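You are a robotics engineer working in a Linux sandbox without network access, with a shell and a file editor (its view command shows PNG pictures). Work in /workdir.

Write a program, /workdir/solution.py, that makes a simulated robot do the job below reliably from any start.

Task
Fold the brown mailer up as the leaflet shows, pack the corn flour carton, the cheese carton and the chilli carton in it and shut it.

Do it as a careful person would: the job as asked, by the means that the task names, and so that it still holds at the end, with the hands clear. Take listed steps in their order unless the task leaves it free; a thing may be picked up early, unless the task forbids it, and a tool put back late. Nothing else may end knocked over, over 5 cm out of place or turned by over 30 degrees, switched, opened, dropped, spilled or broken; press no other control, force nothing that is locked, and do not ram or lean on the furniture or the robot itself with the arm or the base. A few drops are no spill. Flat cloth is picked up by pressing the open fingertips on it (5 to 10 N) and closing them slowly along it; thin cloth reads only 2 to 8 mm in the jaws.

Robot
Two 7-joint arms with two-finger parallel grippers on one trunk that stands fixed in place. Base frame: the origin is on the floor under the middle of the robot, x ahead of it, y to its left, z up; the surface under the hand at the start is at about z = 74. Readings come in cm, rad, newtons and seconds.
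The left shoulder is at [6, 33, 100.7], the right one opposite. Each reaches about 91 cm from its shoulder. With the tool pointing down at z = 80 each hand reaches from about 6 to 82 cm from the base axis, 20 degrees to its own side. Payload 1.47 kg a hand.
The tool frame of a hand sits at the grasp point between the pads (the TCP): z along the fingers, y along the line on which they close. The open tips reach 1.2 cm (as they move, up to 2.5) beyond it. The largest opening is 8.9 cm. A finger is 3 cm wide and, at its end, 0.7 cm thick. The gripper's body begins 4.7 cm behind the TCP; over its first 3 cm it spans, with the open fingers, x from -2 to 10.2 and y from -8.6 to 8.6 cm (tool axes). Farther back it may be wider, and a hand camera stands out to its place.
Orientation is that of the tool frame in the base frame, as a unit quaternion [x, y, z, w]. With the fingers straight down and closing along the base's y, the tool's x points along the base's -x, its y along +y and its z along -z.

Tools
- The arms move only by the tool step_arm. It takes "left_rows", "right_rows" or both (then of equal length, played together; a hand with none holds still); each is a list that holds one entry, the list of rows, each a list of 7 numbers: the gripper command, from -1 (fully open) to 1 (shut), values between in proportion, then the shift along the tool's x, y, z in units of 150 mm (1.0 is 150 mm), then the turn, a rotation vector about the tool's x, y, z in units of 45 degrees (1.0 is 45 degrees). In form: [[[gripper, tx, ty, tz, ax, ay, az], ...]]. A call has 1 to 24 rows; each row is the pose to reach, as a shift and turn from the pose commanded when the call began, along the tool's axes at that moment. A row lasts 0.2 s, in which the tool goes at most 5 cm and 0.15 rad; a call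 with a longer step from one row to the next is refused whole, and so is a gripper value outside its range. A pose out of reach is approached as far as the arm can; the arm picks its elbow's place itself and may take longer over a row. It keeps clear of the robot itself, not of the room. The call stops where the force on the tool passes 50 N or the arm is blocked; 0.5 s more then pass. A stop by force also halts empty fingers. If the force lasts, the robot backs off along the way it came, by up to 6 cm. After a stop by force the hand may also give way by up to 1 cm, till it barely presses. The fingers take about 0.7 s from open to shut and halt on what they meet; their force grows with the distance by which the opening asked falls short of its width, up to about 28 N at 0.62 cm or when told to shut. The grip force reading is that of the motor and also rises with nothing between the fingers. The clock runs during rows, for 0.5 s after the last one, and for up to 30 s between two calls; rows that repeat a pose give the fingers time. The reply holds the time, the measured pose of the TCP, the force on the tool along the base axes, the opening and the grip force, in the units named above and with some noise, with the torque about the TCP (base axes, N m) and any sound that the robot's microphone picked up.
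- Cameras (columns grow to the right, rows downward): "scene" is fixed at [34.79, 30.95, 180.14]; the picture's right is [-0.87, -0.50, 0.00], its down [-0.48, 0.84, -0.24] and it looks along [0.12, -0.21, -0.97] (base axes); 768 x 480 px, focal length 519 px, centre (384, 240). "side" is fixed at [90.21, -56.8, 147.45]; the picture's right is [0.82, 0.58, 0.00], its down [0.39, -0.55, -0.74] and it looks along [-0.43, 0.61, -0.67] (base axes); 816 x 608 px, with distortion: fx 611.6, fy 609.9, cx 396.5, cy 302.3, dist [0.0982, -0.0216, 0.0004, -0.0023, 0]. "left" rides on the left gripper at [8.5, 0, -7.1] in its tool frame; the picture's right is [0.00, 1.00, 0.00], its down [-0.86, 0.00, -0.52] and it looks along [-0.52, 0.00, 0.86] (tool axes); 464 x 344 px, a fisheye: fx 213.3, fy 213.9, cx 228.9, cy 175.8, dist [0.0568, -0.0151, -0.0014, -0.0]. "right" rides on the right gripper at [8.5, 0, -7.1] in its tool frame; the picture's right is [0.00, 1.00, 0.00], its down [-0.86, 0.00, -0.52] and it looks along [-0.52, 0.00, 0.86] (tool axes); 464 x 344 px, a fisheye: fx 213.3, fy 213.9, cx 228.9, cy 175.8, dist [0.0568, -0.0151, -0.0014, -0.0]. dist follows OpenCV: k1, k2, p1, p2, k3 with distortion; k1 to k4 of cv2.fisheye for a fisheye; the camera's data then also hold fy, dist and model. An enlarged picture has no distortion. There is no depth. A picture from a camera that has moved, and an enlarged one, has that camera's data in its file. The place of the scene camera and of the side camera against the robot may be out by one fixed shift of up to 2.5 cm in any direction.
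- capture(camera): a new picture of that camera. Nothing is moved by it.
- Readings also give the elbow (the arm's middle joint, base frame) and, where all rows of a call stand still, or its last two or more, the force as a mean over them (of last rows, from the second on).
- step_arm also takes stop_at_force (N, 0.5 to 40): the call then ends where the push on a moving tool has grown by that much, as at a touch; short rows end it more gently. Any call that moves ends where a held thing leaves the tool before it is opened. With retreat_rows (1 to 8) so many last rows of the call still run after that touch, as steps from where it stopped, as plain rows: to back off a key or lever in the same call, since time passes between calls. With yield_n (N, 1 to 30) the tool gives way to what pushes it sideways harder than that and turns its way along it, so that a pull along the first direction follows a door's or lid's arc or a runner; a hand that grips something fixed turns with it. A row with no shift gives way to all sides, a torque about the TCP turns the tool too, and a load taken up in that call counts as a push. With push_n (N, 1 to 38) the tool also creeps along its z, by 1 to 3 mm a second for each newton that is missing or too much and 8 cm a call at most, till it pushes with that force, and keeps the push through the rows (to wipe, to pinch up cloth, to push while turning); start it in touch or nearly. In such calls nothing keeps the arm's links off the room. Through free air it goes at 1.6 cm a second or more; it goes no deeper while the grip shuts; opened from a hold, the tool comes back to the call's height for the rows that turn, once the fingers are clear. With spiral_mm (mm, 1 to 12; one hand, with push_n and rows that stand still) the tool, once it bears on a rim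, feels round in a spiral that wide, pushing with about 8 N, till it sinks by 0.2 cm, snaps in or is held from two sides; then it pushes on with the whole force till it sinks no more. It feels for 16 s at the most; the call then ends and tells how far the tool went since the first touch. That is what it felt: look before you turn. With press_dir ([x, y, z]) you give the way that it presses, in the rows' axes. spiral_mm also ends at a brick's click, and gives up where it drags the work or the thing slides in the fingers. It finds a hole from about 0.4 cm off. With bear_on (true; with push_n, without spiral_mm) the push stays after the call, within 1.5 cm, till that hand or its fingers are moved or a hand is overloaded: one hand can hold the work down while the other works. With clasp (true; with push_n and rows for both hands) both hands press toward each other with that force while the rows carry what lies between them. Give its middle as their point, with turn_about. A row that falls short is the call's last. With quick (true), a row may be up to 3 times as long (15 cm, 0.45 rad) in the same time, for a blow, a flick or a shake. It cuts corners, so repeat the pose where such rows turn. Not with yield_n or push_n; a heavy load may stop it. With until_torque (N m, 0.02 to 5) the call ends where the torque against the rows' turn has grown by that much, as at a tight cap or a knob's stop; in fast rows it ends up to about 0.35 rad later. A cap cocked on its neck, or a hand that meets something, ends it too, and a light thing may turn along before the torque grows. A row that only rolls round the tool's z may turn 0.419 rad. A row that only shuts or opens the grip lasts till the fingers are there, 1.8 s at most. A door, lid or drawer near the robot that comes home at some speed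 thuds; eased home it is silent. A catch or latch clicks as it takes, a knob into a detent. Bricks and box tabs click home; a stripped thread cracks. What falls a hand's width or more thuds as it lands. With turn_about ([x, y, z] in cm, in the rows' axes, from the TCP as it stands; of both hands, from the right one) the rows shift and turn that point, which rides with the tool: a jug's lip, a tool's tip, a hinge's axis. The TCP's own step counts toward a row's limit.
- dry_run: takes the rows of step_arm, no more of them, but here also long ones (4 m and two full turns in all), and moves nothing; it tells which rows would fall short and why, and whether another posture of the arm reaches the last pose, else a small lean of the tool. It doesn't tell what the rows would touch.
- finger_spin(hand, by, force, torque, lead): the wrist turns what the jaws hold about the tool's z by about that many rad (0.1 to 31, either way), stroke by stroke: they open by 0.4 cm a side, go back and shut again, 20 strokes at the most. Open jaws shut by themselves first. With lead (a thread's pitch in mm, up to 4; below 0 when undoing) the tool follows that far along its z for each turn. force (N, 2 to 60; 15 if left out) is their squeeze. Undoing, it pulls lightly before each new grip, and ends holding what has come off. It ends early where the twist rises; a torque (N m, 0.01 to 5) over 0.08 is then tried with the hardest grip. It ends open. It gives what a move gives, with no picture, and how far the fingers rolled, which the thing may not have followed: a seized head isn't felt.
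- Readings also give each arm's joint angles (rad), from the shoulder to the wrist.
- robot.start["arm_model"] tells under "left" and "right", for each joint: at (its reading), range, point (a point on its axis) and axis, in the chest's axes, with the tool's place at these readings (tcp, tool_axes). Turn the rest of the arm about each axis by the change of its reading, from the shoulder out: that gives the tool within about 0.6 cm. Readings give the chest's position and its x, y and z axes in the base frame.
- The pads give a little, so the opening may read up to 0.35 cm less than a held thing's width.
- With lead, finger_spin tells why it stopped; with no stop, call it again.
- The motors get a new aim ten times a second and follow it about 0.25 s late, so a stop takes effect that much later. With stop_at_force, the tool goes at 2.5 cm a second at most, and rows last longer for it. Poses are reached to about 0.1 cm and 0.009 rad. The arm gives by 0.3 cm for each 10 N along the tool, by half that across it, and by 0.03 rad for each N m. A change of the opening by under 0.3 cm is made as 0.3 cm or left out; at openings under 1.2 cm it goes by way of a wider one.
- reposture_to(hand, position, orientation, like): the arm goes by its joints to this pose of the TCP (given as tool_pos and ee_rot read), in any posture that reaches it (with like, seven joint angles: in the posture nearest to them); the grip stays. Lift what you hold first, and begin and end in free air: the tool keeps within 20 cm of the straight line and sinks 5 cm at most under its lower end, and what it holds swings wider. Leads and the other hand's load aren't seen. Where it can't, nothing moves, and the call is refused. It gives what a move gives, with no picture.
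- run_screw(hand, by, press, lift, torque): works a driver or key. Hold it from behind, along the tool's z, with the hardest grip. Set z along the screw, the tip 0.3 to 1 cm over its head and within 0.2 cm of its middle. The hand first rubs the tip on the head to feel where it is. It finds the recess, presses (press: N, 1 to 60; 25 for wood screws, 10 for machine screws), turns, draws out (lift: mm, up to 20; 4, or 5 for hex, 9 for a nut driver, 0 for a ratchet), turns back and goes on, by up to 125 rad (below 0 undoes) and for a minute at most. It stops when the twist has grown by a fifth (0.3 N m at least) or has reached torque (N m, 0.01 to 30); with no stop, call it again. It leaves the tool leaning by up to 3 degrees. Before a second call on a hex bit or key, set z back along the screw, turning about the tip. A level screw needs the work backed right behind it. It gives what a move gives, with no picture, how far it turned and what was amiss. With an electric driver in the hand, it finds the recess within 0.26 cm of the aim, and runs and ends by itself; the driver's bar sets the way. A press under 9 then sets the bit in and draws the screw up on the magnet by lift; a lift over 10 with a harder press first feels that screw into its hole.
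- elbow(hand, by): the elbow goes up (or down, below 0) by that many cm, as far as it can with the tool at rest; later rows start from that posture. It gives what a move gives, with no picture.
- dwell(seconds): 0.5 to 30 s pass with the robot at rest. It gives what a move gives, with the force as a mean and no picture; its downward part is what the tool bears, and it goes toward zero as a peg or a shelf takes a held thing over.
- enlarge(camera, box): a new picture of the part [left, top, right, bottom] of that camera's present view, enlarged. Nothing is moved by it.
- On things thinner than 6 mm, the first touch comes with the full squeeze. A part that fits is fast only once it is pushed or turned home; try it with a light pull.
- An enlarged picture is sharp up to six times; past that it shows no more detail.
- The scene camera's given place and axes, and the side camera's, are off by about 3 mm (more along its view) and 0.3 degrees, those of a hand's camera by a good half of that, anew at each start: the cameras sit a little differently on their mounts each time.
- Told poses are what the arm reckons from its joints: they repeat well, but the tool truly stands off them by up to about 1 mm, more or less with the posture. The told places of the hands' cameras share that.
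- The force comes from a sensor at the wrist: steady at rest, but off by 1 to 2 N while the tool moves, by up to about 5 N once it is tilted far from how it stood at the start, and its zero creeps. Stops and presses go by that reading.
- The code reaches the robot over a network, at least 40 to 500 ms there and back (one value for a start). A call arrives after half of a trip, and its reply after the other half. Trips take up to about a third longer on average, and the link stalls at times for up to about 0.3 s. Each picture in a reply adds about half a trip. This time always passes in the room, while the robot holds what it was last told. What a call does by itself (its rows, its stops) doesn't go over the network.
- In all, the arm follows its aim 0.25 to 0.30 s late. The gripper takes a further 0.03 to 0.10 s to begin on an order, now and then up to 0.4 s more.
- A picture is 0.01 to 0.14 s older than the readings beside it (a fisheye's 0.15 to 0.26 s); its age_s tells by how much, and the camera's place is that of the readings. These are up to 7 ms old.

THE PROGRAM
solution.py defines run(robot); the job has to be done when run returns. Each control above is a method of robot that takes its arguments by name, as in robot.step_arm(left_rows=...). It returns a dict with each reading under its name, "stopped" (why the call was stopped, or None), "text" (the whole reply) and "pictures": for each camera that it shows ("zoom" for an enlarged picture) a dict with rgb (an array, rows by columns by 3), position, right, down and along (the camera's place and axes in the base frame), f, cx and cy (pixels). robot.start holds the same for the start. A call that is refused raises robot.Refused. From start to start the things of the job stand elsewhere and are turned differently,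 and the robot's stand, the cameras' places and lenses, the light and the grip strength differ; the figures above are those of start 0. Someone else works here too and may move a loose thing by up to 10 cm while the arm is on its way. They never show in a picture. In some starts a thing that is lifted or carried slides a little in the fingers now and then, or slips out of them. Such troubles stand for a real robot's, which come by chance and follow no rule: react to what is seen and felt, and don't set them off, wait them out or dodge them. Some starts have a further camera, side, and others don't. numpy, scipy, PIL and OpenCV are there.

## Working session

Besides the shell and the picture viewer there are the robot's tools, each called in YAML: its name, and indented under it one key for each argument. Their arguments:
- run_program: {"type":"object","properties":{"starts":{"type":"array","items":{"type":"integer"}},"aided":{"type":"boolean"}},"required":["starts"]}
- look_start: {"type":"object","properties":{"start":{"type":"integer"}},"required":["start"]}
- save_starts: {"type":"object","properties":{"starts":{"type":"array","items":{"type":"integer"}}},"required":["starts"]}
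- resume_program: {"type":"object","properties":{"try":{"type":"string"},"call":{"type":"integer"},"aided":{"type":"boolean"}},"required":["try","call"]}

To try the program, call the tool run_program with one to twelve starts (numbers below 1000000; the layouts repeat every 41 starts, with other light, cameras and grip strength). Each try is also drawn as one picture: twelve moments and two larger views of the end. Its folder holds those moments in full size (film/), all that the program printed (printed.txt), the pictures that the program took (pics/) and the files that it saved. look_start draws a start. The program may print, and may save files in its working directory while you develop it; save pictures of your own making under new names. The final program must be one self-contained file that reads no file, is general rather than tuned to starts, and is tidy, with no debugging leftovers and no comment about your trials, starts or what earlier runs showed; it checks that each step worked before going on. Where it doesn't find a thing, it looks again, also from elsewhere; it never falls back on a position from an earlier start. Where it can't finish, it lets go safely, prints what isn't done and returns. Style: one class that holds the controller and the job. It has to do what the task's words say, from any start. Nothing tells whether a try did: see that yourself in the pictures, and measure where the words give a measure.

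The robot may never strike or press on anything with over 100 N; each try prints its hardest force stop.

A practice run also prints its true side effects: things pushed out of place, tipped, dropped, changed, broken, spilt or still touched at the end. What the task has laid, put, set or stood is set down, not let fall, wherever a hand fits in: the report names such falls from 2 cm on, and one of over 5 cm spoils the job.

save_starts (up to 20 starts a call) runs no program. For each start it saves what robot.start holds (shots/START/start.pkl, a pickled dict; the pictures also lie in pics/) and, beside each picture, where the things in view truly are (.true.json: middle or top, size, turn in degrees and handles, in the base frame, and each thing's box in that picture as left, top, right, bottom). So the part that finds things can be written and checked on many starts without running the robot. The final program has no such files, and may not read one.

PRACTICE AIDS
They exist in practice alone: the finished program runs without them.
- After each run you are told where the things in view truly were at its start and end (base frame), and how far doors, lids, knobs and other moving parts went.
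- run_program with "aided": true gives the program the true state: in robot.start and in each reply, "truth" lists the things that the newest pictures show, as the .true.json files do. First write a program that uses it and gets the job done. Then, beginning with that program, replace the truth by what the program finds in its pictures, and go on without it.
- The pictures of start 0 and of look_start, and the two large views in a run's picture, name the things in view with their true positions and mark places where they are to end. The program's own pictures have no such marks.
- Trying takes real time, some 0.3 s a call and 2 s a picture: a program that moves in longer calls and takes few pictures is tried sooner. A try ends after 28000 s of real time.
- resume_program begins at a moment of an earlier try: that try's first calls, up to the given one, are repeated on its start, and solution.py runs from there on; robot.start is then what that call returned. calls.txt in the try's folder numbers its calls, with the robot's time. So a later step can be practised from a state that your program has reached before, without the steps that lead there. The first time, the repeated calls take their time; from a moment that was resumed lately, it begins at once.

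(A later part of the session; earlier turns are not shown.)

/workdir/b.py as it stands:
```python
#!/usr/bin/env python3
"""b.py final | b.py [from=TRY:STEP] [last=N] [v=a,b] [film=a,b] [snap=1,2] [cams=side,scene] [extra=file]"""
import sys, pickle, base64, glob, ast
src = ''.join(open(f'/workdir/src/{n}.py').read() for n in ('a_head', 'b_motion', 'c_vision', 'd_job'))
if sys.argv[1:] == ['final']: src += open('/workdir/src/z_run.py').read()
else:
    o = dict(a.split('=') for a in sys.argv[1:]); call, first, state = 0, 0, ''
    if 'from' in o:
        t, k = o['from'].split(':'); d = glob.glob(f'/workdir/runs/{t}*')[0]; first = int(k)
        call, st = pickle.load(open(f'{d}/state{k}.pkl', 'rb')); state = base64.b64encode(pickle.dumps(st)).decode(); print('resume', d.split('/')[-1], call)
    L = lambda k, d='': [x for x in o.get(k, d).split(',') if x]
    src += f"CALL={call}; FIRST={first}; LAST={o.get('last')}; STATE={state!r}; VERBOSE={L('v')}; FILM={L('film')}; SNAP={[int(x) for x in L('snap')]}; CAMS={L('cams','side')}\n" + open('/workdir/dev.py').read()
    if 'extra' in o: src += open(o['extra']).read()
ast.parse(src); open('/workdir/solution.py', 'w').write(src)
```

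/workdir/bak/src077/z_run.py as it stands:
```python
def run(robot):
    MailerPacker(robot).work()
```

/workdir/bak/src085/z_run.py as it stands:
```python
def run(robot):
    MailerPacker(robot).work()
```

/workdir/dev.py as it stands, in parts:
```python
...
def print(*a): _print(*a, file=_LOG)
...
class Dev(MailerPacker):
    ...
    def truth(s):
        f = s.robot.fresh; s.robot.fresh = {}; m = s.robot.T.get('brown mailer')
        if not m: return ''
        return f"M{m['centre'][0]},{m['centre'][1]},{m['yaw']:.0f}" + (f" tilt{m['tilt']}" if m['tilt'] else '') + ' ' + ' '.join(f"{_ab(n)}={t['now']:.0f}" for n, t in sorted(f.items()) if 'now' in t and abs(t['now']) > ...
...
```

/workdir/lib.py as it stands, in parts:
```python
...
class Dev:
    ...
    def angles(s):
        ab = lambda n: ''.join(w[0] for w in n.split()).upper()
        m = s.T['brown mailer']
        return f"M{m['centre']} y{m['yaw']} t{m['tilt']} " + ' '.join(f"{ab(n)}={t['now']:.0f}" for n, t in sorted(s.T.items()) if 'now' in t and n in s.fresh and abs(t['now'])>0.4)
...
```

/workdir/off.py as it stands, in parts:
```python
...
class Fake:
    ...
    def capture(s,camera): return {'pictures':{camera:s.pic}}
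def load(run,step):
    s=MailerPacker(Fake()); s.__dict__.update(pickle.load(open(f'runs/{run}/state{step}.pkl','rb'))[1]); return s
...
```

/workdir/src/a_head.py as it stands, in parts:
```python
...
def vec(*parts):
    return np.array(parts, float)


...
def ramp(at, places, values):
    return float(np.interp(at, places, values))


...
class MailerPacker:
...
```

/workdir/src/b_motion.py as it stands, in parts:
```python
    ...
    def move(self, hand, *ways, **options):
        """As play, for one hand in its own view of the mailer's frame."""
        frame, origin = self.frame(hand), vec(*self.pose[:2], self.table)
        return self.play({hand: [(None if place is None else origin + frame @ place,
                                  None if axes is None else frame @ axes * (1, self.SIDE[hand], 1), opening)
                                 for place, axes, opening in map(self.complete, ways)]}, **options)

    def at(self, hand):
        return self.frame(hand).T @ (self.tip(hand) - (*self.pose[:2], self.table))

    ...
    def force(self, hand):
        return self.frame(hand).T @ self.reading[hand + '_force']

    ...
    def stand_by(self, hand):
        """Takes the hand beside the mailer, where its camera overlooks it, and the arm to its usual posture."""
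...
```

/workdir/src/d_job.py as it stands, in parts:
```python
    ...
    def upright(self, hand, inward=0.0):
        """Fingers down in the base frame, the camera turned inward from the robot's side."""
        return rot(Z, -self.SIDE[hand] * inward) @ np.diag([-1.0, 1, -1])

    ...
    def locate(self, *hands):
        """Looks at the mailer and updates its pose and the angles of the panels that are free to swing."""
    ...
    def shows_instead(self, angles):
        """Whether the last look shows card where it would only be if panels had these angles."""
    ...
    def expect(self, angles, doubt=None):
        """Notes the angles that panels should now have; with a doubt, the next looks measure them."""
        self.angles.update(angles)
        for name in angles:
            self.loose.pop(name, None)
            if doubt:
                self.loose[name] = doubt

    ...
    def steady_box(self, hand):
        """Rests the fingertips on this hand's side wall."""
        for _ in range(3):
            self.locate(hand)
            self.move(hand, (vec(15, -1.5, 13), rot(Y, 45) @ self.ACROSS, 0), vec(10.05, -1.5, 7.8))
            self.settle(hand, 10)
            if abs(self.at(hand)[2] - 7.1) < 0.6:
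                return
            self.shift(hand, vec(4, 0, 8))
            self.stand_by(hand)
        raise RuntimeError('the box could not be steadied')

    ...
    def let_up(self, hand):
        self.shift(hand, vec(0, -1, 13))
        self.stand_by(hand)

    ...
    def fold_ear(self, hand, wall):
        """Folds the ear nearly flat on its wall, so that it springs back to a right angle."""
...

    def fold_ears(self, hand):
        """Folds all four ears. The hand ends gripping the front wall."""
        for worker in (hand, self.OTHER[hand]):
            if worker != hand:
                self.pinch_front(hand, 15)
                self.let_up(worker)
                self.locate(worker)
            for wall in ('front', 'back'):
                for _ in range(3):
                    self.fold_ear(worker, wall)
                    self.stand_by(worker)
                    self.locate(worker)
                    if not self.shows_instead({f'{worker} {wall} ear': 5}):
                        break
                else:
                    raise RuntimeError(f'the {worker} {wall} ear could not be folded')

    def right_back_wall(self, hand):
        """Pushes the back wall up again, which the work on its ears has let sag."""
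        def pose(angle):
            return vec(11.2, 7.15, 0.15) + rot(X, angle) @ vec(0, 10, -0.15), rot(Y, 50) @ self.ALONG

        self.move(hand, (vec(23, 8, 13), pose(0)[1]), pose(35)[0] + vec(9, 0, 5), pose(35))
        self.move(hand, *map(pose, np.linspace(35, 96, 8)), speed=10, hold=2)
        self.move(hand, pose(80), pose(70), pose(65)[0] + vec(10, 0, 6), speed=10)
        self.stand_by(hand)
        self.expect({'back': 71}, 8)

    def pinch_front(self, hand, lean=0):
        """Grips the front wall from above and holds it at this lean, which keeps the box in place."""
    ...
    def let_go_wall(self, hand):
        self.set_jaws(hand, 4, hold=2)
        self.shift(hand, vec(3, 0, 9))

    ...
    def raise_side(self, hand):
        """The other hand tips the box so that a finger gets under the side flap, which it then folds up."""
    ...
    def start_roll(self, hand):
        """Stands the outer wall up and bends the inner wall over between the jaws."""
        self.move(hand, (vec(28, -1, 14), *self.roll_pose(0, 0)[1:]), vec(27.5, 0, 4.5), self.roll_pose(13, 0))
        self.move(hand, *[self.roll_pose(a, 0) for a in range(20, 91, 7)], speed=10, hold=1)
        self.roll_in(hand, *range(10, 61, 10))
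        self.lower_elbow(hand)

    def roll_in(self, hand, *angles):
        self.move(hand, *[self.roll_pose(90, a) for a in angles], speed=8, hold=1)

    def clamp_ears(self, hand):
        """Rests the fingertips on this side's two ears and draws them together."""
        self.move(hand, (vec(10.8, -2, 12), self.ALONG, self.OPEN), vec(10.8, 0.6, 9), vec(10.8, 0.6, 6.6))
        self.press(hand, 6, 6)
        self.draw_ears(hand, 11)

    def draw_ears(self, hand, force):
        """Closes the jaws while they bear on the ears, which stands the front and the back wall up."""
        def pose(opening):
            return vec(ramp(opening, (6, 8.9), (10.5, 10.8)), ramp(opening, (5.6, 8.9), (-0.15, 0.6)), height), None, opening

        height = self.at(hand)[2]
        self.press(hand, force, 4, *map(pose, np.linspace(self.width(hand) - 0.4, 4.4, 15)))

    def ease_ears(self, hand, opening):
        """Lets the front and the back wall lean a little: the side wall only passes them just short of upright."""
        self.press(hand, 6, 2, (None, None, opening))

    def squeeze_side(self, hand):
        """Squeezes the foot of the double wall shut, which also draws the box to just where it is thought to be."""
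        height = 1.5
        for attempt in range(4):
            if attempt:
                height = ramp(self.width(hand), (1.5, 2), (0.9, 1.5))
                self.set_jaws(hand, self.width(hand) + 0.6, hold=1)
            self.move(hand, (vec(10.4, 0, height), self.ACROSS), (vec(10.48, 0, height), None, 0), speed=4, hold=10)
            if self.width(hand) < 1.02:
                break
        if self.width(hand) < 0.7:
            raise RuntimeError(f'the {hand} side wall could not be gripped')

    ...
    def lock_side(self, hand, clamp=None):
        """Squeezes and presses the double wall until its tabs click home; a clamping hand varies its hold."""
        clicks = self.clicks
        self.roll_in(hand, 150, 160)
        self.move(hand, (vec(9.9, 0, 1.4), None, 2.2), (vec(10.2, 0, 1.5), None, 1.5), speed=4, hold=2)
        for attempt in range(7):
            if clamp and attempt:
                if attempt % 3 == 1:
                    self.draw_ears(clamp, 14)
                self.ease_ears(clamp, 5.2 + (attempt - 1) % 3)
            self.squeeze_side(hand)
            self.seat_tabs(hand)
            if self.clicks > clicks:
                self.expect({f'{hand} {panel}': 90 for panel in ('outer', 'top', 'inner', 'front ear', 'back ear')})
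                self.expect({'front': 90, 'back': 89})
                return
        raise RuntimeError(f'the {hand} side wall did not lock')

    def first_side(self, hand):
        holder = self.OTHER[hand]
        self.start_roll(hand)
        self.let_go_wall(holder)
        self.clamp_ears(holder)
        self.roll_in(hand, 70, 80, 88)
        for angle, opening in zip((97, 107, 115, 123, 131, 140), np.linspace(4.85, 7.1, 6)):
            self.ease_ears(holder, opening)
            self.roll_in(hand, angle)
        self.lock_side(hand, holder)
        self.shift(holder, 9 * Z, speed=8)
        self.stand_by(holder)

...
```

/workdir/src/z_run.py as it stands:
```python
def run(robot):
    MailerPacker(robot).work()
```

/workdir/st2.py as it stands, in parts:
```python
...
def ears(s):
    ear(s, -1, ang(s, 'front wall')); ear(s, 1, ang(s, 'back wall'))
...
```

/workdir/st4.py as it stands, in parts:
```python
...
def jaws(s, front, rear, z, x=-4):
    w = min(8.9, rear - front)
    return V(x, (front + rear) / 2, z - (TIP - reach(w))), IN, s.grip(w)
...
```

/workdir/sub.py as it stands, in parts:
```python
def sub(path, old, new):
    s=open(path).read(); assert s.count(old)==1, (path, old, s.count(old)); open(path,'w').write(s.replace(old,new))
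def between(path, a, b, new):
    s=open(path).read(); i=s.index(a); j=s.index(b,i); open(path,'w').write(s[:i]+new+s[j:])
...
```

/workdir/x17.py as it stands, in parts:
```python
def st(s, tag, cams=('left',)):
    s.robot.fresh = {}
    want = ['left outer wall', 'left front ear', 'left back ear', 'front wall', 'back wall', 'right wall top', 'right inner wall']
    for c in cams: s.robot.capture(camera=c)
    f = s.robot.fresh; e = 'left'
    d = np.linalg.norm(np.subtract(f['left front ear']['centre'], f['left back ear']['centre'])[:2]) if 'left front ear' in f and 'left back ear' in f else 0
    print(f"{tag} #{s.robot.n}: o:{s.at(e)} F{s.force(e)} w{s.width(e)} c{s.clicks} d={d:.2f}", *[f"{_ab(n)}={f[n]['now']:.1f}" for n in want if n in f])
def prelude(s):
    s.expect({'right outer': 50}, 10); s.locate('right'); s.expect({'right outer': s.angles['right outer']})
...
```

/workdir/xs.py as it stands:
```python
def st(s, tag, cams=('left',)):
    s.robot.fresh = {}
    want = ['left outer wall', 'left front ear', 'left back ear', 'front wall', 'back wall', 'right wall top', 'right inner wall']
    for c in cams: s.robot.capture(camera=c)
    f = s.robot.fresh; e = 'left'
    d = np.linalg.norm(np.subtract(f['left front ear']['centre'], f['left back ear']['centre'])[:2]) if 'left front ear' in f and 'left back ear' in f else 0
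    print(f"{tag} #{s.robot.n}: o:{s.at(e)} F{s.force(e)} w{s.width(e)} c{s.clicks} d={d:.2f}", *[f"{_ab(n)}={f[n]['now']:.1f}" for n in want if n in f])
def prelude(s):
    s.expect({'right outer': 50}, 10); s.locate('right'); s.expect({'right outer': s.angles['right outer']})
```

View /workdir/v/a.png

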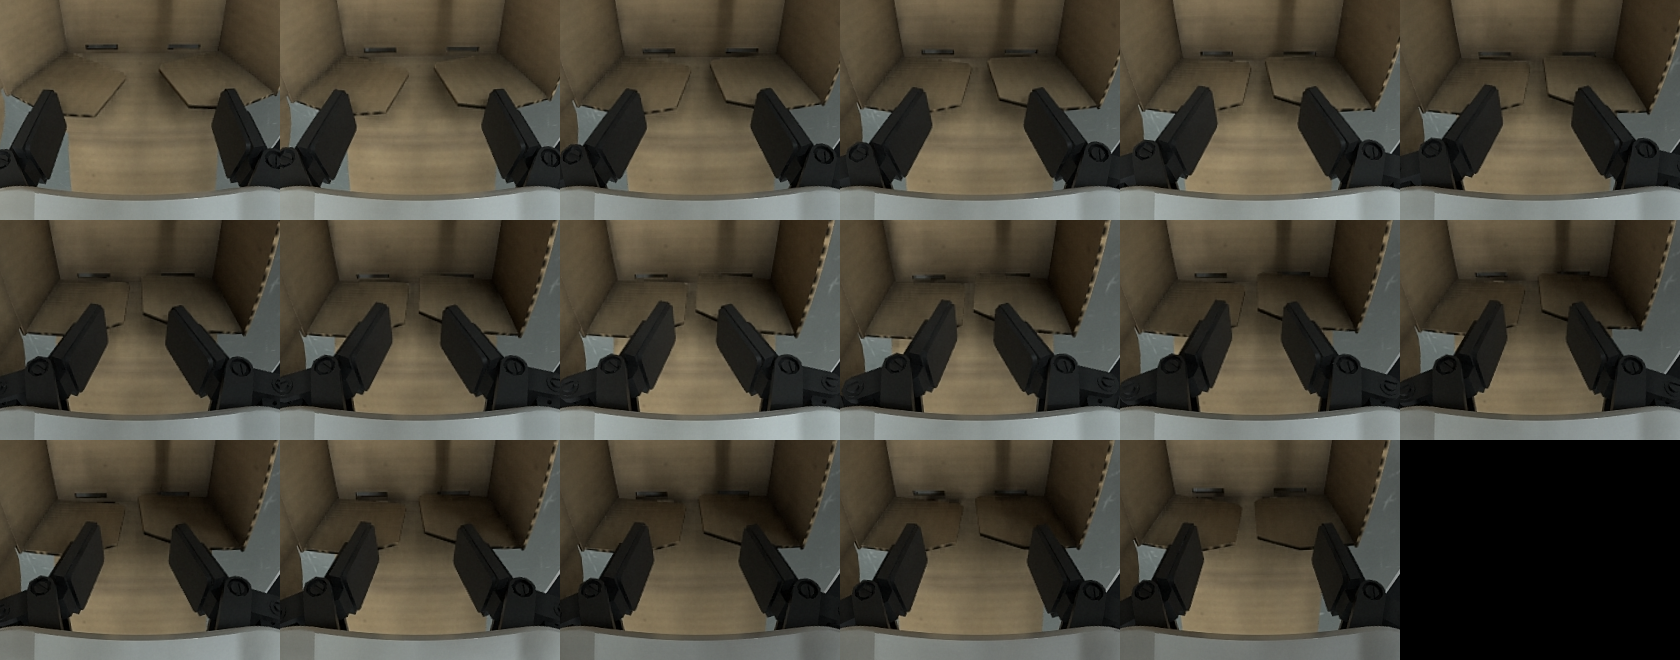

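```bash
cd /workdir && grep -E "#(199|203|204|205|207) " runs/090*/full.txt | cut -c1-220; sed -n '/^199/,/^206/p' runs/090*/calls.txt; grep -h -E "draw_ears|ease_ears" runs/086_start{14,5,16}/full.txt | cut -c1-75
```

```text
   #199 first:1333 l:[10.5 -0.1  4.5] F[ 2.8 -4.7 15.9] w4.75  | l20[ 1.1  0.3 -0.5  2.2  0.2  0.7 -1.1]
   #203 roll_in:969 l:[10.5 -0.1  4.5] F[ 2.7 -4.5 15.1] w4.73 r:[ 8.2 -0.   5.2] F[ 0.6 -1.   2.6] w6.31  | r59[ 1.9 -1.1 -1.8  2.4 -0.8  0.6 -2.5]
   #204 first:1337 l:[10.4 -0.1  5.3] F[0.4 0.1 5.2] w5.09  | l20[ 1.1  0.3 -0.5  2.2  0.2  0.7 -1.1]
   #205 roll_in:969 l:[10.4 -0.1  5.3] F[ 0.4 -0.1  5.4] w5.09 r:[8.2 0.  4.7] F[-0.3  0.6  1.9] w6.05  | r58[ 2.  -1.1 -1.8  2.4 -0.9  0.6 -2.4]
   #207 first:1337 l:[10.4 -0.1  5.3] F[ 0.4 -0.3  4.1] w5.47  | l20[ 1.1  0.3 -0.5  2.2  0.2  0.7 -1.1]
199 473.6 s step_arm
200 474.1 s capture
201 474.7 s capture
202 475.3 s capture
203 477.3 s step_arm
204 479.9 s step_arm
205 481.8 s step_arm
206 482.2 s capture
   #177 draw_ears:983 l:[10.4 -0.   4.3] F[-0.4 -0.6 10.6] w4.64  | l12[ 1.
   #179 ease_ears:987 l:[10.5 -0.1  4.3] F[0.3 0.1 7.4] w5.21  | l12[ 1.3  
   #181 ease_ears:987 l:[10.4 -0.1  4.3] F[0.3 0.  7.4] w5.56  | l12[ 1.3  
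   #183 ease_ears:987 l:[10.4 -0.1  4.4] F[-0.1  0.1  7.6] w5.92  | l12[ 1.
   #185 ease_ears:987 l:[10.5 -0.1  4.5] F[-0.1  0.5  7.4] w6.32  | l12[ 1.
   #187 ease_ears:987 l:[10.5 -0.1  4.5] F[ 0.2 -1.7  8.7] w6.89  | l12[ 1.
   #189 ease_ears:987 l:[10.5 -0.1  4.4] F[ 0.6 -1.5  8.3] w7.33  | l12[ 1.
   #156 draw_ears:983 l:[10.4 -0.1  4.5] F[-0.6 -0.  10.2] w4.59 r:[ 8.6 -0
   #158 ease_ears:987 l:[10.5 -0.2  4.4] F[ 0.8 -0.4  6.7] w5.02 r:[ 8.2 -0
   #160 ease_ears:987 l:[10.5 -0.2  4.5] F[ 0.1 -0.1  6.1] w5.48  | l13[ 1.
   #162 ease_ears:987 l:[10.5 -0.2  4.5] F[ 0.5 -0.3  6. ] w5.97  | l13[ 1.
   #164 ease_ears:987 l:[10.5 -0.3  4.5] F[ 0.3 -0.4  6.1] w6.44 r:[8.2 0. 
   #166 ease_ears:987 l:[10.5 -0.2  4.4] F[ 1.1 -1.2  7.7] w6.83  | l13[ 1.
   #168 ease_ears:987 l:[10.5 -0.2  4.4] F[ 1.2 -1.3  8.2] w7.36  | l13[ 1.
   #197 draw_ears:983 l:[10.4 -0.   4.6] F[ 0.4  0.  10.9] w4.65  | l19[ 1.
   #199 ease_ears:987 l:[10.5 -0.2  4.5] F[ 0.2 -0.7  7.8] w4.99  | l19[ 1.
   #201 ease_ears:987 l:[10.5 -0.2  4.5] F[ 0.  -0.7  7.4] w5.57  | l19[ 1.
   #203 ease_ears:987 l:[10.5 -0.2  4.6] F[ 0.9 -0.   6.9] w6.05  | l19[ 1.
   #205 ease_ears:987 l:[10.5 -0.1  4.5] F[-0.3 -0.1  7.2] w6.6  | l19[ 1.1
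   #207 ease_ears:987 l:[10.5 -0.3  4.3] F[ 0.2 -0.8  6.7] w6.99 r:[8.4 0. 
   #209 ease_ears:987 l:[10.5 -0.2  4.2] F[ 0.3 -0.1  5.2] w7.52  | l19[ 1.
```

```bash
cd /workdir && cat xs.py > x17.py; cat >> x17.py <<'E'
def ear(s, o, *ws):
    s.move(o, *[(vec(ramp(w, (6, 8.9), (10.5, 10.8)), ramp(w, (5.6, 8.9), (-0.15, 0.6)), ramp(w, (4.4, 8.9), (4.5, 5.5))), None, w) for w in ws], hold=2)
def first(s, h):
    prelude(s); o = 'left'
    s.start_roll(h); s.let_go_wall(o)
    s.move(o, (vec(10.8, -2, 12), s.ALONG, s.OPEN), vec(10.8, 0.6, 9), vec(10.8, 0.6, 6.2))
    ear(s, o, *np.linspace(8.9, 5.7, 9)); st(s, 'draw')
    for w in (5.3, 4.9, 4.5, 4.1):
        ear(s, o, w); st(s, f'w{w}')
        if s.force(o)[2] > 10.5: break
    s.roll_in(h, 70, 80, 88)
    for angle, opening in zip((97, 107, 115, 123, 131, 140), np.linspace(w + 0.45, 7.1, 6)):
        ear(s, o, opening)
        s.roll_in(h, angle); st(s, f'a{angle}')
    s.lock_side(h, o); st(s, 'locked')
Dev.first_side = first
E
./b.py from=087_start21:9 last=10 extra=x17.py v=squeeze_side
```

```text
resume 087_start21 172
```

resume_program:
  try: "087_start21"
  call: 172
  aided: true

```text
start 21: the program ran to its end; ended at 537 s after 51 calls; force stops 0; side effects: tb box left front ear is still touched; tb box left back ear is still touched; tb box left dust is still touched; picture: runs/091_start21/film.png
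truly, at the start (base frame, cm): brown mailer middle [43.4, 8.5, 74.1], turned -95.0 degrees; corn flour carton middle [53.0, 48.7, 75.0], turned -103.0 degrees; brown mailer inside top [43.8, 8.4, 74.3], turned -95.0 degrees; cheese carton middle [41.3, -23.8, 74.9], turned 79.0 degrees; chilli carton middle [58.2, -18.0, 74.9], turned -39.0 degrees; brown mailer right inner wall middle [41.4, -12.6, 74.1], turned to 0.0 degrees (shut 90.0, open 0.0); brown mailer right wall top middle [41.7, -9.1, 74.1], turned to 0.0 degrees (shut 90.0, open 0.0); brown mailer right outer wall middle [42.1, -5.6, 74.1], turned to 0.0 degrees (shut 90.0, open 0.0); brown mailer left inner wall middle [45.4, 29.6, 74.1], turned to 0.0 degrees (shut 90.0, open 0.0); brown mailer left wall top middle [45.1, 26.1, 74.1], turned to 0.0 degrees (shut 90.0, open 0.0); brown mailer right back ear middle [51.6, -5.7, 74.1], turned to 0.0 degrees (shut 90.0, open 0.0); brown mailer left outer wall middle [44.7, 22.5, 74.1], turned to 0.0 degrees (shut 90.0, open 0.0); brown mailer left front ear middle [35.2, 22.7, 74.1], turned to -0.0 degrees (shut 90.0, open 0.0); brown mailer right front ear middle [32.7, -3.9, 74.1], turned to -0.0 degrees (shut 90.0, open 0.0); brown mailer left back ear middle [54.2, 20.9, 74.1], turned to 0.0 degrees (shut 90.0, open 0.0); brown mailer right lid wing middle [61.4, -5.4, 74.1], turned to 0.0 degrees (shut 90.0, open 0.0)
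truly, at the end (base frame, cm): brown mailer middle [46.0, -3.3, 74.1], turned -87.0 degrees; corn flour carton middle [53.0, 48.7, 75.0], turned -103.0 degrees; brown mailer inside top [46.4, -3.3, 74.3], turned -87.0 degrees; cheese carton middle [41.2, -39.0, 74.9], turned 160.0 degrees; chilli carton middle [59.2, -39.1, 74.9], turned -20.0 degrees; brown mailer right inner wall middle [46.6, -13.4, 77.5], turned to 92.0 degrees (shut 90.0, open 0.0); brown mailer right outer wall middle [46.7, -14.1, 77.4], turned to 89.5 degrees (shut 90.0, open 0.0); brown mailer right wall top middle [46.6, -13.8, 80.7], turned to 87.3 degrees (shut 90.0, open 0.0); brown mailer right front ear middle [42.9, -14.0, 77.5], turned to 89.5 degrees (shut 90.0, open 0.0); brown mailer right back ear middle [50.4, -13.6, 77.5], turned to 89.5 degrees (shut 90.0, open 0.0); brown mailer left front ear middle [41.7, 7.2, 77.5], turned to 85.1 degrees (shut 90.0, open 0.0); brown mailer left back ear middle [49.3, 8.0, 77.5], turned to 78.7 degrees (shut 90.0, open 0.0); brown mailer left outer wall middle [45.3, 10.2, 76.0], turned to 34.9 degrees (shut 90.0, open 0.0); brown mailer left wall top middle [45.1, 13.1, 78.1], turned to 1.1 degrees (shut 90.0, open 0.0); brown mailer left inner wall middle [44.9, 15.9, 80.2], turned to 1.2 degrees (shut 90.0, open 0.0); brown mailer left lid wing middle [53.1, 9.3, 86.9], turned to -0.5 degrees (shut 90.0, open 0.0)
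truly, parts that move: brown mailer right inner wall turns from 90 (shut) to 0 (open) degrees: 0 at the start, 0 to 109.8 on the way, 92 at the end; brown mailer right wall top turns from 90 (shut) to 0 (open) degrees: 0 at the start, 0 to 91.7 on the way, 87.3 at the end; brown mailer right outer wall turns from 90 (shut) to 0 (open) degrees: 0 at the start, 0 to 96.2 on the way, 89.5 at the end; brown mailer left inner wall turns from 90 (shut) to 0 (open) degrees: 0 at the start, 0 to 1.3 on the way, 1.2 at the end; brown mailer left wall top turns from 90 (shut) to 0 (open) degrees: 0 at the start, 0 to 1.3 on the way, 1.1 at the end; brown mailer right back ear turns from 90 (shut) to 0 (open) degrees: 0 at the start, 0 to 107.3 on the way, 89.5 at the end; brown mailer left outer wall turns from 90 (shut) to 0 (open) degrees: 0 at the start, 0 to 43 on the way, 34.9 at the end; brown mailer left front ear turns from 90 (shut) to 0 (open) degrees: -0 at the start, -0 to 95.9 on the way, 85.1 at the end
```

```bash
cd /workdir && cat runs/091*/log.txt | cut -c1-150; ./b.py from=087_start22:9 last=10 extra=x17.py v=squeeze_side
```

```text
9 rolling the right side wall #172 t=0 real=0
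  loc#173 err -0.3,-0.3,0 sh0.95 L~-1 B~66 RO~44 | M45.8,-3.1,-87 BW=66 FW=75 LBE=84 LFE=90 LOW=43 RFE=87
draw #182: o:[10.5 -0.1  4.8] F[0.1 0.3 8. ] w5.95 c0 d=7.23 LOW=42.9 LFE=95.5 LBE=88.9 RWT=40.4 RIW=11.7
w5.3 #184: o:[10.5 -0.2  4.7] F[ 0.3 -0.2  8. ] w5.57 c0 d=7.14 LOW=42.9 LFE=95.5 LBE=88.5 RWT=40.6 RIW=11.5
w4.9 #186: o:[10.5 -0.2  4.6] F[ 1.  -0.7  8.9] w5.11 c0 d=6.95 LOW=42.9 LFE=95.6 LBE=88.5 RWT=40.8 RIW=11.3
w4.5 #188: o:[10.5 -0.2  4.5] F[ 1.2 -0.2  9.8] w4.75 c0 d=6.95 LOW=42.8 LFE=95.5 LBE=88.2 RWT=40.9 RIW=11.2
w4.1 #190: o:[10.5 -0.2  4.5] F[ 0.5 -2.  11.8] w4.37 c0 d=6.96 LOW=42.8 LFE=95.5 LBE=87.4 RWT=40.9 RIW=11.1
a97 #194: o:[10.5 -0.2  4.5] F[-0.4 -0.8  8.7] w4.8 c0 d=7.06 LOW=42.8 LFE=95.8 LBE=87.9 RWT=69.1 RIW=20.0
a107 #197: o:[10.5 -0.2  4.6] F[ 0.1 -1.8  6.8] w5.28 c0 d=7.05 LOW=42.8 LFE=94.0 LBE=86.6 RWT=71.1 RIW=29.8
a115 #200: o:[10.5 -0.2  4.8] F[0.6 0.1 4.7] w5.88 c0 d=7.24 LOW=42.8 LFE=94.1 LBE=86.8 RWT=80.7 RIW=29.8
a123 #203: o:[10.5 -0.   4.9] F[ 0.8 -1.1  4.2] w6.36 c0 d=7.53 LOW=42.7 LFE=93.2 LBE=85.8 RWT=88.1 RIW=31.6
a131 #206: o:[10.6  0.1  5. ] F[ 0.8 -1.   4.4] w6.84 c0 d=7.64 LOW=42.7 LFE=92.1 LBE=84.5 RWT=91.2 RIW=36.9
a140 #209: o:[10.6  0.2  5.1] F[ 0.5 -1.1  3.2] w7.32 c0 d=7.64 LOW=42.7 LFE=90.8 LBE=83.1 RWT=91.6 RIW=46.5
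   #212 squeeze_side:996 l:[10.6  0.2  5.1] F[-0.3  0.3  5.1] w7.37 r:[10.5  0.   1.5] F[ 1.  -1.3  4.2] w1.56 
   #213 squeeze_side:995 l:[10.6  0.2  5.1] F[-0.2  0.1  5.2] w7.37 r:[10.5  0.   1.5] F[-0.5 -0.3  0.4] w2.16 
   #214 squeeze_side:996 l:[10.6  0.2  5.1] F[0.5 0.2 5.8] w7.37 r:[10.5  0.   1. ] F[ 2.9 -1.   7.2] w0.91 
   #217 seat_tabs:1010 l:[10.6  0.2  5.1] F[0.3 0.6 4.7] w7.32 r:[10.3  0.1  1.4] F[ 1.2 -1.9  9.7] w1.37 ['heard: click, click']
locked #223: o:[10.6  0.2  5.1] F[-0.2  1.2  3.8] w7.37 c2 d=7.64 LOW=34.9 LFE=85.1 LBE=78.7 RWT=87.3 RIW=92.0
DONE #223 t=536 real=153
resume 087_start22 178
```

resume_program:
  try: "087_start22"
  call: 178
  aided: true

```text
start 22: the program ran to its end; ended at 455 s after 50 calls; force stops 0; side effects: tb box left front ear is still touched; tb box left back ear is still touched; tb box left dust is still touched; picture: runs/092_start22/film.png
truly, at the start (base frame, cm): brown mailer middle [47.8, -0.3, 74.1], turned -108.0 degrees; corn flour carton middle [52.5, 39.2, 75.0], turned -171.0 degrees; brown mailer inside top [48.2, -0.5, 74.3], turned -108.0 degrees; cheese carton middle [41.1, -32.6, 74.9], turned -60.0 degrees; chilli carton middle [58.6, -37.4, 74.9], turned -129.0 degrees; brown mailer left front ear middle [43.0, 15.3, 74.1], turned to -0.0 degrees (shut 90.0, open 0.0); brown mailer left outer wall middle [52.2, 13.0, 74.1], turned to 0.0 degrees (shut 90.0, open 0.0); brown mailer left wall top middle [53.4, 16.4, 74.1], turned to 0.0 degrees (shut 90.0, open 0.0); brown mailer left inner wall middle [54.5, 19.8, 74.1], turned to 0.0 degrees (shut 90.0, open 0.0); brown mailer front wall middle [38.7, 2.7, 74.1], turned to 0.0 degrees (shut 90.0, open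 0.0); brown mailer right inner wall middle [41.1, -20.5, 74.1], turned to 0.0 degrees (shut 90.0, open 0.0); brown mailer right wall top middle [42.3, -17.1, 74.1], turned to 0.0 degrees (shut 90.0, open 0.0); brown mailer right outer wall middle [43.4, -13.7, 74.1], turned to 0.0 degrees (shut 90.0, open 0.0); brown mailer left back ear middle [61.0, 9.4, 74.1], turned to 0.0 degrees (shut 90.0, open 0.0); brown mailer right back ear middle [52.6, -16.0, 74.1], turned to 0.0 degrees (shut 90.0, open 0.0); brown mailer right front ear middle [34.6, -10.0, 74.1], turned to -0.0 degrees (shut 90.0, open 0.0)
truly, at the end (base frame, cm): brown mailer middle [45.5, -3.1, 74.1], turned -90.0 degrees; corn flour carton middle [52.5, 39.2, 75.0], turned -171.0 degrees; brown mailer inside top [45.9, -3.1, 74.3], turned -90.0 degrees; cheese carton middle [41.8, -39.1, 74.9], turned -20.0 degrees; chilli carton middle [57.8, -39.0, 74.9], turned -20.0 degrees; brown mailer right inner wall middle [45.4, -13.2, 77.5], turned to 89.9 degrees (shut 90.0, open 0.0); brown mailer right outer wall middle [45.4, -13.9, 77.4], turned to 89.5 degrees (shut 90.0, open 0.0); brown mailer right wall top middle [45.4, -13.6, 80.7], turned to 89.5 degrees (shut 90.0, open 0.0); brown mailer right front ear middle [41.7, -13.6, 77.4], turned to 89.5 degrees (shut 90.0, open 0.0); brown mailer right back ear middle [49.2, -13.6, 77.5], turned to 89.5 degrees (shut 90.0, open 0.0); brown mailer left front ear middle [41.8, 7.9, 77.4], turned to 81.3 degrees (shut 90.0, open 0.0); brown mailer left back ear middle [49.4, 8.0, 77.5], turned to 78.5 degrees (shut 90.0, open 0.0); brown mailer left outer wall middle [45.6, 10.5, 75.9], turned to 32.8 degrees (shut 90.0, open 0.0); brown mailer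 left wall top middle [45.6, 13.5, 77.9], turned to 1.2 degrees (shut 90.0, open 0.0); brown mailer left inner wall middle [45.6, 16.4, 79.9], turned to 1.2 degrees (shut 90.0, open 0.0); brown mailer left lid wing middle [53.2, 9.0, 86.9], turned to -0.5 degrees (shut 90.0, open 0.0)
truly, parts that move: brown mailer left front ear turns from 90 (shut) to 0 (open) degrees: -0 at the start, -0 to 170 on the way, 81.3 at the end; brown mailer left outer wall turns from 90 (shut) to 0 (open) degrees: 0 at the start, 0 to 90.5 on the way, 32.8 at the end; brown mailer left wall top turns from 90 (shut) to 0 (open) degrees: 0 at the start, -0.1 to 7 on the way, 1.2 at the end; brown mailer left inner wall turns from 90 (shut) to 0 (open) degrees: 0 at the start, 0 to 6.2 on the way, 1.2 at the end; brown mailer front wall turns from 90 (shut) to 0 (open) degrees: 0 at the start, 0 to 132 on the way, 70 at the end; brown mailer right inner wall turns from 90 (shut) to 0 (open) degrees: 0 at the start, 0 to 109.1 on the way, 89.9 at the end; brown mailer right wall top turns from 90 (shut) to 0 (open) degrees: 0 at the start, 0 to 94.7 on the way, 89.5 at the end; brown mailer right outer wall turns from 90 (shut) to 0 (open) degrees: 0 at the start, 0 to 97.1 on the way, 89.5 at the end
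```

```bash
cd /workdir && cat runs/092*/log.txt | cut -c1-150
```

```text
9 rolling the right side wall #178 t=0 real=0
  loc#179 err -0.4,-0.2,0 sh0.94 L~0 B~63 RO~43 | M45.3,-2.8,-90 BW=63 FW=75 LBE=82 LFE=88 LOW=41 RFE=86 ROW=42
draw #188: o:[10.5 -0.1  4.8] F[0.1 0.3 7.8] w5.64 c0 d=7.31 LOW=41.1 LFE=93.3 LBE=87.0 RWT=39.2 RIW=11.8
   #190 ear:1327 l:[10.5 -0.1  4.7] F[0.  0.  8.5] w5.37 ['HELD-LEFT']
w5.3 #191: o:[10.5 -0.1  4.7] F[0.  0.  8.5] w5.37 c0 d=7.11 LOW=41.1 LFE=93.2 LBE=86.4 RWT=39.3 RIW=11.1
w4.9 #193: o:[10.5 -0.1  4.6] F[-0.2 -1.1  8.7] w4.9 c0 d=7.01 LOW=41.1 LFE=93.0 LBE=85.8 RWT=39.5 RIW=10.9
w4.5 #195: o:[10.5 -0.1  4.5] F[ 0.5 -1.9  9.9] w4.45 c0 d=7.01 LOW=40.9 LFE=92.8 LBE=85.8 RWT=39.5 RIW=10.8
w4.1 #197: o:[10.5 -0.1  4.5] F[ 0.6 -2.6 12. ] w4.08 c0 d=7.01 LOW=40.9 LFE=92.8 LBE=85.9 RWT=39.5 RIW=10.8
a97 #201: o:[10.5 -0.1  4.5] F[ 0.3 -1.1  9.4] w4.62 c0 d=7.01 LOW=40.8 LFE=92.8 LBE=85.9 RWT=71.9 RIW=18.6
a107 #204: o:[10.5 -0.1  4.6] F[-0.3 -0.7  6.8] w5.2 c0 d=7.11 LOW=40.8 LFE=91.4 LBE=84.9 RWT=74.6 RIW=28.3
a115 #207: o:[10.5 -0.1  4.8] F[ 0.1 -0.2  4.8] w5.71 c0 d=7.31 LOW=40.6 LFE=89.6 LBE=83.6 RWT=84.7 RIW=25.7
a123 #210: o:[10.5 -0.   4.9] F[-0.3 -0.   4.2] w6.15 c0 d=7.40 LOW=40.6 LFE=88.9 LBE=82.8 RWT=90.1 RIW=30.4
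a131 #213: o:[10.6  0.1  5. ] F[-0.3 -0.6  3.5] w6.66 c0 d=7.60 LOW=40.6 LFE=87.9 LBE=81.6 RWT=93.8 RIW=35.1
a140 #216: o:[10.6  0.2  5.1] F[-0.6 -0.8  3.1] w7.24 c0 d=7.60 LOW=39.6 LFE=86.4 LBE=80.4 RWT=94.6 RIW=44.4
   #219 squeeze_side:996 l:[10.6  0.2  5.1] F[-0.5  0.2  4.6] w7.28 r:[10.5  0.   1.5] F[-0.2  1.2  3.3] w0.92 
   #222 seat_tabs:1010 l:[10.6  0.2  5.1] F[-0.7  0.4  4.3] w7.24 r:[10.5  0.3  1.4] F[ 0.5 -1.4  9.2] w1.36 ['heard: click, click']
locked #228: o:[10.6  0.2  5.1] F[ 0.1 -0.6  4.7] w7.24 c2 d=7.60 LOW=32.8 LFE=81.3 LBE=78.5 RWT=89.5 RIW=89.9
DONE #228 t=455 real=107
```

```bash
cd /workdir && cat > ed.py <<'E'
from sub import *
between(D, "    def clamp_ears(self, hand):", "    def squeeze_side(self, hand):", '''    def clamp_ears(self, hand):
        """Stands the front and the back wall up by this side's ears, and lets them back to just short of upright."""
        self.move(hand, (vec(10.8, -2, 12), self.ALONG, self.OPEN), vec(10.8, 0.6, 9), vec(10.8, 0.6, 6.2))
        self.hold_ears(hand, 4.5)
        self.hold_ears(hand, 5.7)

    def hold_ears(self, hand, opening):
        """Bears on both ears with the fingertips: the narrower the jaws, the more upright the walls.

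        The fingertips curl under this load, so the hand keeps to a height rather than to a force.
        """
        def pose(w):
            return vec(ramp(w, (6.7, 8.9), (10.4, 10.8)), ramp(w, (5.6, 8.9), (-0.15, 0.6)), 3.5 + 0.225 * w), None, w

        count = max(1, int(abs(opening - self.jaws[hand]) / 0.35))
        self.move(hand, *map(pose, np.linspace(self.jaws[hand], opening, count + 1)[1:]), hold=2)

''')
sub(D, '''                if attempt % 3 == 1:
                    self.draw_ears(clamp, 14)
                self.ease_ears(clamp, 5.2 + (attempt - 1) % 3)
''', '''                if attempt % 3 == 1:
                    self.hold_ears(clamp, 3.7)
                self.hold_ears(clamp, 5.2 + (attempt - 1) % 3)
''')
sub(D, '''        self.roll_in(hand, 70, 80, 88)
        for angle, opening in zip((97, 107, 115, 123, 131, 140), np.linspace(4.85, 7.1, 6)):
            self.ease_ears(holder, opening)
            self.roll_in(hand, angle)
''', '''        self.roll_in(hand, 70, 80, 90, 100)
        for opening, angle in ((6.05, 113), (6.4, 126), (6.75, 140)):
            self.hold_ears(holder, opening)
            self.roll_in(hand, angle - 7, angle)
''')
sub(D, '''        self.locate(hand)
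        self.squeeze_side(holder)
        self.start_roll(hand)
''', '''        self.locate(hand)
        self.squeeze_side(holder)
        if self.angles[f'{hand} outer'] < 20 or self.shows_instead({f'{hand} outer': 5}):
            self.expect({f'{hand} outer': 10}, 10)
            self.fold_side_ears(hand)
            self.raise_side(hand)
        self.start_roll(hand)
''')
between(D, "    def fold_ears(self, hand):", "    def right_back_wall", '''    def fold_side_ears(self, hand):
        for wall in ('front', 'back'):
            for _ in range(3):
                self.fold_ear(hand, wall)
                self.stand_by(hand)
                self.locate(hand)
                if not self.shows_instead({f'{hand} {wall} ear': 5}):
                    break
            else:
                raise RuntimeError(f'the {hand} {wall} ear could not be folded')

    def fold_ears(self, hand):
        """Folds all four ears. The hand ends gripping the front wall."""
        other = self.OTHER[hand]
        self.fold_side_ears(hand)
        self.pinch_front(hand, 15)
        self.let_up(other)
        self.locate(other)
        self.fold_side_ears(other)

''')
E
python3 ed.py; cat sub.py; python3 - <<'E'
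import pickle, numpy as np
_, st = pickle.load(open('/workdir/runs/086_start3/state10.pkl','rb'))
st['pose']=np.array([45.2,-3.4,-90.]); st['grey']={}; print(st['jaws'], st['loose'])
pickle.dump((215,st),open('/workdir/runs/087_start21/state10.pkl','wb'))
E
./b.py from=087_start21:10 last=11 v=squeeze_side snap=10 cams=scene,side
```

```text
def sub(path, old, new):
    s=open(path).read(); assert s.count(old)==1, (path, old, s.count(old)); open(path,'w').write(s.replace(old,new))
def between(path, a, b, new):
    s=open(path).read(); i=s.index(a); j=s.index(b,i); open(path,'w').write(s[:i]+new+s[j:])
A,B,C,D=('/workdir/src/'+n+'.py' for n in ('a_head','b_motion','c_vision','d_job'))
{'left': np.float64(1.7763568394002505e-15), 'right': np.float64(2.5)} {'lid': 4}
resume 087_start21 215
```

resume_program:
  try: "087_start21"
  call: 215
  aided: true

```text
start 21: the program ran to its end; ended at 701 s after 50 calls; force stops 0; side effects: none; picture: runs/093_start21/film.png
truly, at the start (base frame, cm): brown mailer middle [43.4, 8.5, 74.1], turned -95.0 degrees; corn flour carton middle [53.0, 48.7, 75.0], turned -103.0 degrees; brown mailer inside top [43.8, 8.4, 74.3], turned -95.0 degrees; cheese carton middle [41.3, -23.8, 74.9], turned 79.0 degrees; chilli carton middle [58.2, -18.0, 74.9], turned -39.0 degrees; brown mailer right inner wall middle [41.4, -12.6, 74.1], turned to 0.0 degrees (shut 90.0, open 0.0); brown mailer right wall top middle [41.7, -9.1, 74.1], turned to 0.0 degrees (shut 90.0, open 0.0); brown mailer right outer wall middle [42.1, -5.6, 74.1], turned to 0.0 degrees (shut 90.0, open 0.0); brown mailer left inner wall middle [45.4, 29.6, 74.1], turned to 0.0 degrees (shut 90.0, open 0.0); brown mailer left wall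 top middle [45.1, 26.1, 74.1], turned to 0.0 degrees (shut 90.0, open 0.0); brown mailer right back ear middle [51.6, -5.7, 74.1], turned to 0.0 degrees (shut 90.0, open 0.0); brown mailer left outer wall middle [44.7, 22.5, 74.1], turned to 0.0 degrees (shut 90.0, open 0.0); brown mailer left front ear middle [35.2, 22.7, 74.1], turned to -0.0 degrees (shut 90.0, open 0.0); brown mailer right front ear middle [32.7, -3.9, 74.1], turned to -0.0 degrees (shut 90.0, open 0.0); brown mailer left back ear middle [54.2, 20.9, 74.1], turned to 0.0 degrees (shut 90.0, open 0.0); brown mailer right lid wing middle [61.4, -5.4, 74.1], turned to 0.0 degrees (shut 90.0, open 0.0)
truly, at the end (base frame, cm): brown mailer middle [44.6, -3.4, 74.1], turned -91.0 degrees; corn flour carton middle [53.0, 48.7, 75.0], turned -103.0 degrees; brown mailer inside top [45.0, -3.4, 74.3], turned -91.0 degrees; cheese carton middle [41.2, -39.0, 74.9], turned 160.0 degrees; chilli carton middle [59.2, -39.1, 74.9], turned -20.0 degrees; brown mailer left lid wing middle [51.8, 8.5, 87.0], turned to 16.6 degrees (shut 90.0, open 0.0); brown mailer right lid wing middle [51.9, -15.7, 86.9], turned to -1.3 degrees (shut 90.0, open 0.0); brown mailer left wall top middle [44.8, 7.1, 80.6], turned to 90.9 degrees (shut 90.0, open 0.0); brown mailer right wall top middle [44.3, -13.9, 80.7], turned to 88.0 degrees (shut 90.0, open 0.0); brown mailer left outer wall middle [44.8, 7.5, 77.4], turned to 89.6 degrees (shut 90.0, open 0.0); brown mailer left front ear middle [41.2, 7.2, 77.3], turned to 89.6 degrees (shut 90.0, open 0.0); brown mailer left inner wall middle [44.8, 6.8, 77.4], turned to 88.4 degrees (shut 90.0, open 0.0); brown mailer right outer wall middle [44.3, -14.2, 77.4],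 turned to 89.6 degrees (shut 90.0, open 0.0); brown mailer right inner wall middle [44.3, -13.5, 77.5], turned to 91.4 degrees (shut 90.0, open 0.0); brown mailer left back ear middle [48.4, 7.0, 77.3], turned to 89.6 degrees (shut 90.0, open 0.0); brown mailer tuck flap middle [53.7, -3.6, 95.8], turned to -0.0 degrees (shut 90.0, open 0.0)
truly, parts that move: brown mailer right inner wall turns from 90 (shut) to 0 (open) degrees: 0 at the start, 0 to 109.9 on the way, 91.4 at the end; brown mailer right wall top turns from 90 (shut) to 0 (open) degrees: 0 at the start, 0 to 98.7 on the way, 88 at the end; brown mailer right outer wall turns from 90 (shut) to 0 (open) degrees: 0 at the start, 0 to 90.4 on the way, 89.6 at the end; brown mailer left inner wall turns from 90 (shut) to 0 (open) degrees: 0 at the start, -16.5 to 108.5 on the way, 88.4 at the end; brown mailer left wall top turns from 90 (shut) to 0 (open) degrees: 0 at the start, -13.8 to 99.1 on the way, 90.9 at the end; brown mailer right back ear turns from 90 (shut) to 0 (open) degrees: 0 at the start, 0 to 90 on the way, 89.6 at the end; brown mailer left outer wall turns from 90 (shut) to 0 (open) degrees: 0 at the start, 0 to 90.5 on the way, 89.6 at the end; brown mailer left front ear turns from 90 (shut) to 0 (open) degrees: -0 at the start, -0 to 168.3 on the way, 89.6 at the end
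```

```bash
cd /workdir && cat runs/093*/log.txt | cut -c1-190
```

```text
10 rolling the left side wall #215 t=0 real=0
  loc#216 err 0.0,-0.0,0 sh0.98 L~-5 LO~13 | M45.1,-3.5,-91 BW=86 FW=88 LFE=70 RBE=90 RIW=90 ROW=90 RWT=90
   #217 squeeze_side:998 r:[10.5  0.   1.5] F[ 0.7 -0.9  0.5] w0.96 
  loc#223 err 0.1,-0.1,0 sh0.95 L~-5 LO~22 | M45.1,-3.4,-91 BW=87 FW=88 LFE=94 RBE=90 RIW=90 ROW=90 RWT=90
     instead LFE n=0 m=0.00 False
  loc#229 err -0.0,-0.2,0 sh0.91 L~0 LO~26 | M44.6,-3.4,-91 BW=91 FW=88 LBE=86 LFE=93 LLW=6 RIW=91 ROW=90 RWT=90
     instead LBE n=211 m=0.00 False
  loc#237 err 0.1,-0.4,0 sh0.91 L~-2 LO~36 | M44.5,-3.4,-91 BW=90 FW=88 LBE=86 LFE=93 LLW=7 RIW=91 ROW=90 RWT=89
     instead LO n=1638 m=0.05 False
   #245 squeeze_side:998 l:[10.5  0.   1.5] F[ 7.7 -1.8 15.5] w5.16 r:[10.2  0.5  1.5] F[ 8.7 -0.3  0.8] w0.91 
   #246 squeeze_side:997 l:[10.5  0.   1.5] F[-0.1 -0.2  1.3] w5.76 
   #247 squeeze_side:998 l:[10.5  0.   1.5] F[ 3.4 -0.5  1. ] w0.91 r:[10.2  0.5  1.5] F[ 3.1 -0.7  0.7] w0.91 
   #249 seat_tabs:1011 l:[10.5  0.3  2. ] F[3.5 0.2 0.5] w1.39 r:[10.2  0.5  1.5] F[ 3.7 -0.8  0.7] w0.96 ['heard: click, click']
  loc#264 err -0.1,-0.1,0 sh0.92 L~-9 | M44.6,-3.4,-91 LBE=90 LFE=90 LIW=88 LLW=17 LOW=90 LWT=91 RIW=91 ROW=90 RWT=88
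     instead LO n=795 m=0.00 False
     instead RO n=732 m=0.00 False
  [end #265] M44.6,-3.4,-91 LBE=90 LFE=90 LIW=88 LLW=17 LOW=90 LWT=91 RIW=91 ROW=90 RWT=88
DONE #265 t=699 real=177
```

```bash
cd /workdir
cat > xl.py <<'E'
_lock = MailerPacker.lock_side
def lock(s, h, clamp=None):
    if clamp:
        s.robot.fresh = {}; s.robot.capture(camera=clamp); f = s.robot.fresh
        d = np.linalg.norm(np.subtract(f['left front ear']['centre'], f['left back ear']['centre'])[:2]) if 'left front ear' in f and 'left back ear' in f else 0
        print(f'  rolled d={d:.2f} {s.at(clamp)} F{s.force(clamp)}', s.truth())
    _lock(s, h, clamp)
Dev.lock_side = lock
E
./b.py snap=15 cams=scene,side v=peel,hold_ears extra=xl.py
```

```text
(no output)
```

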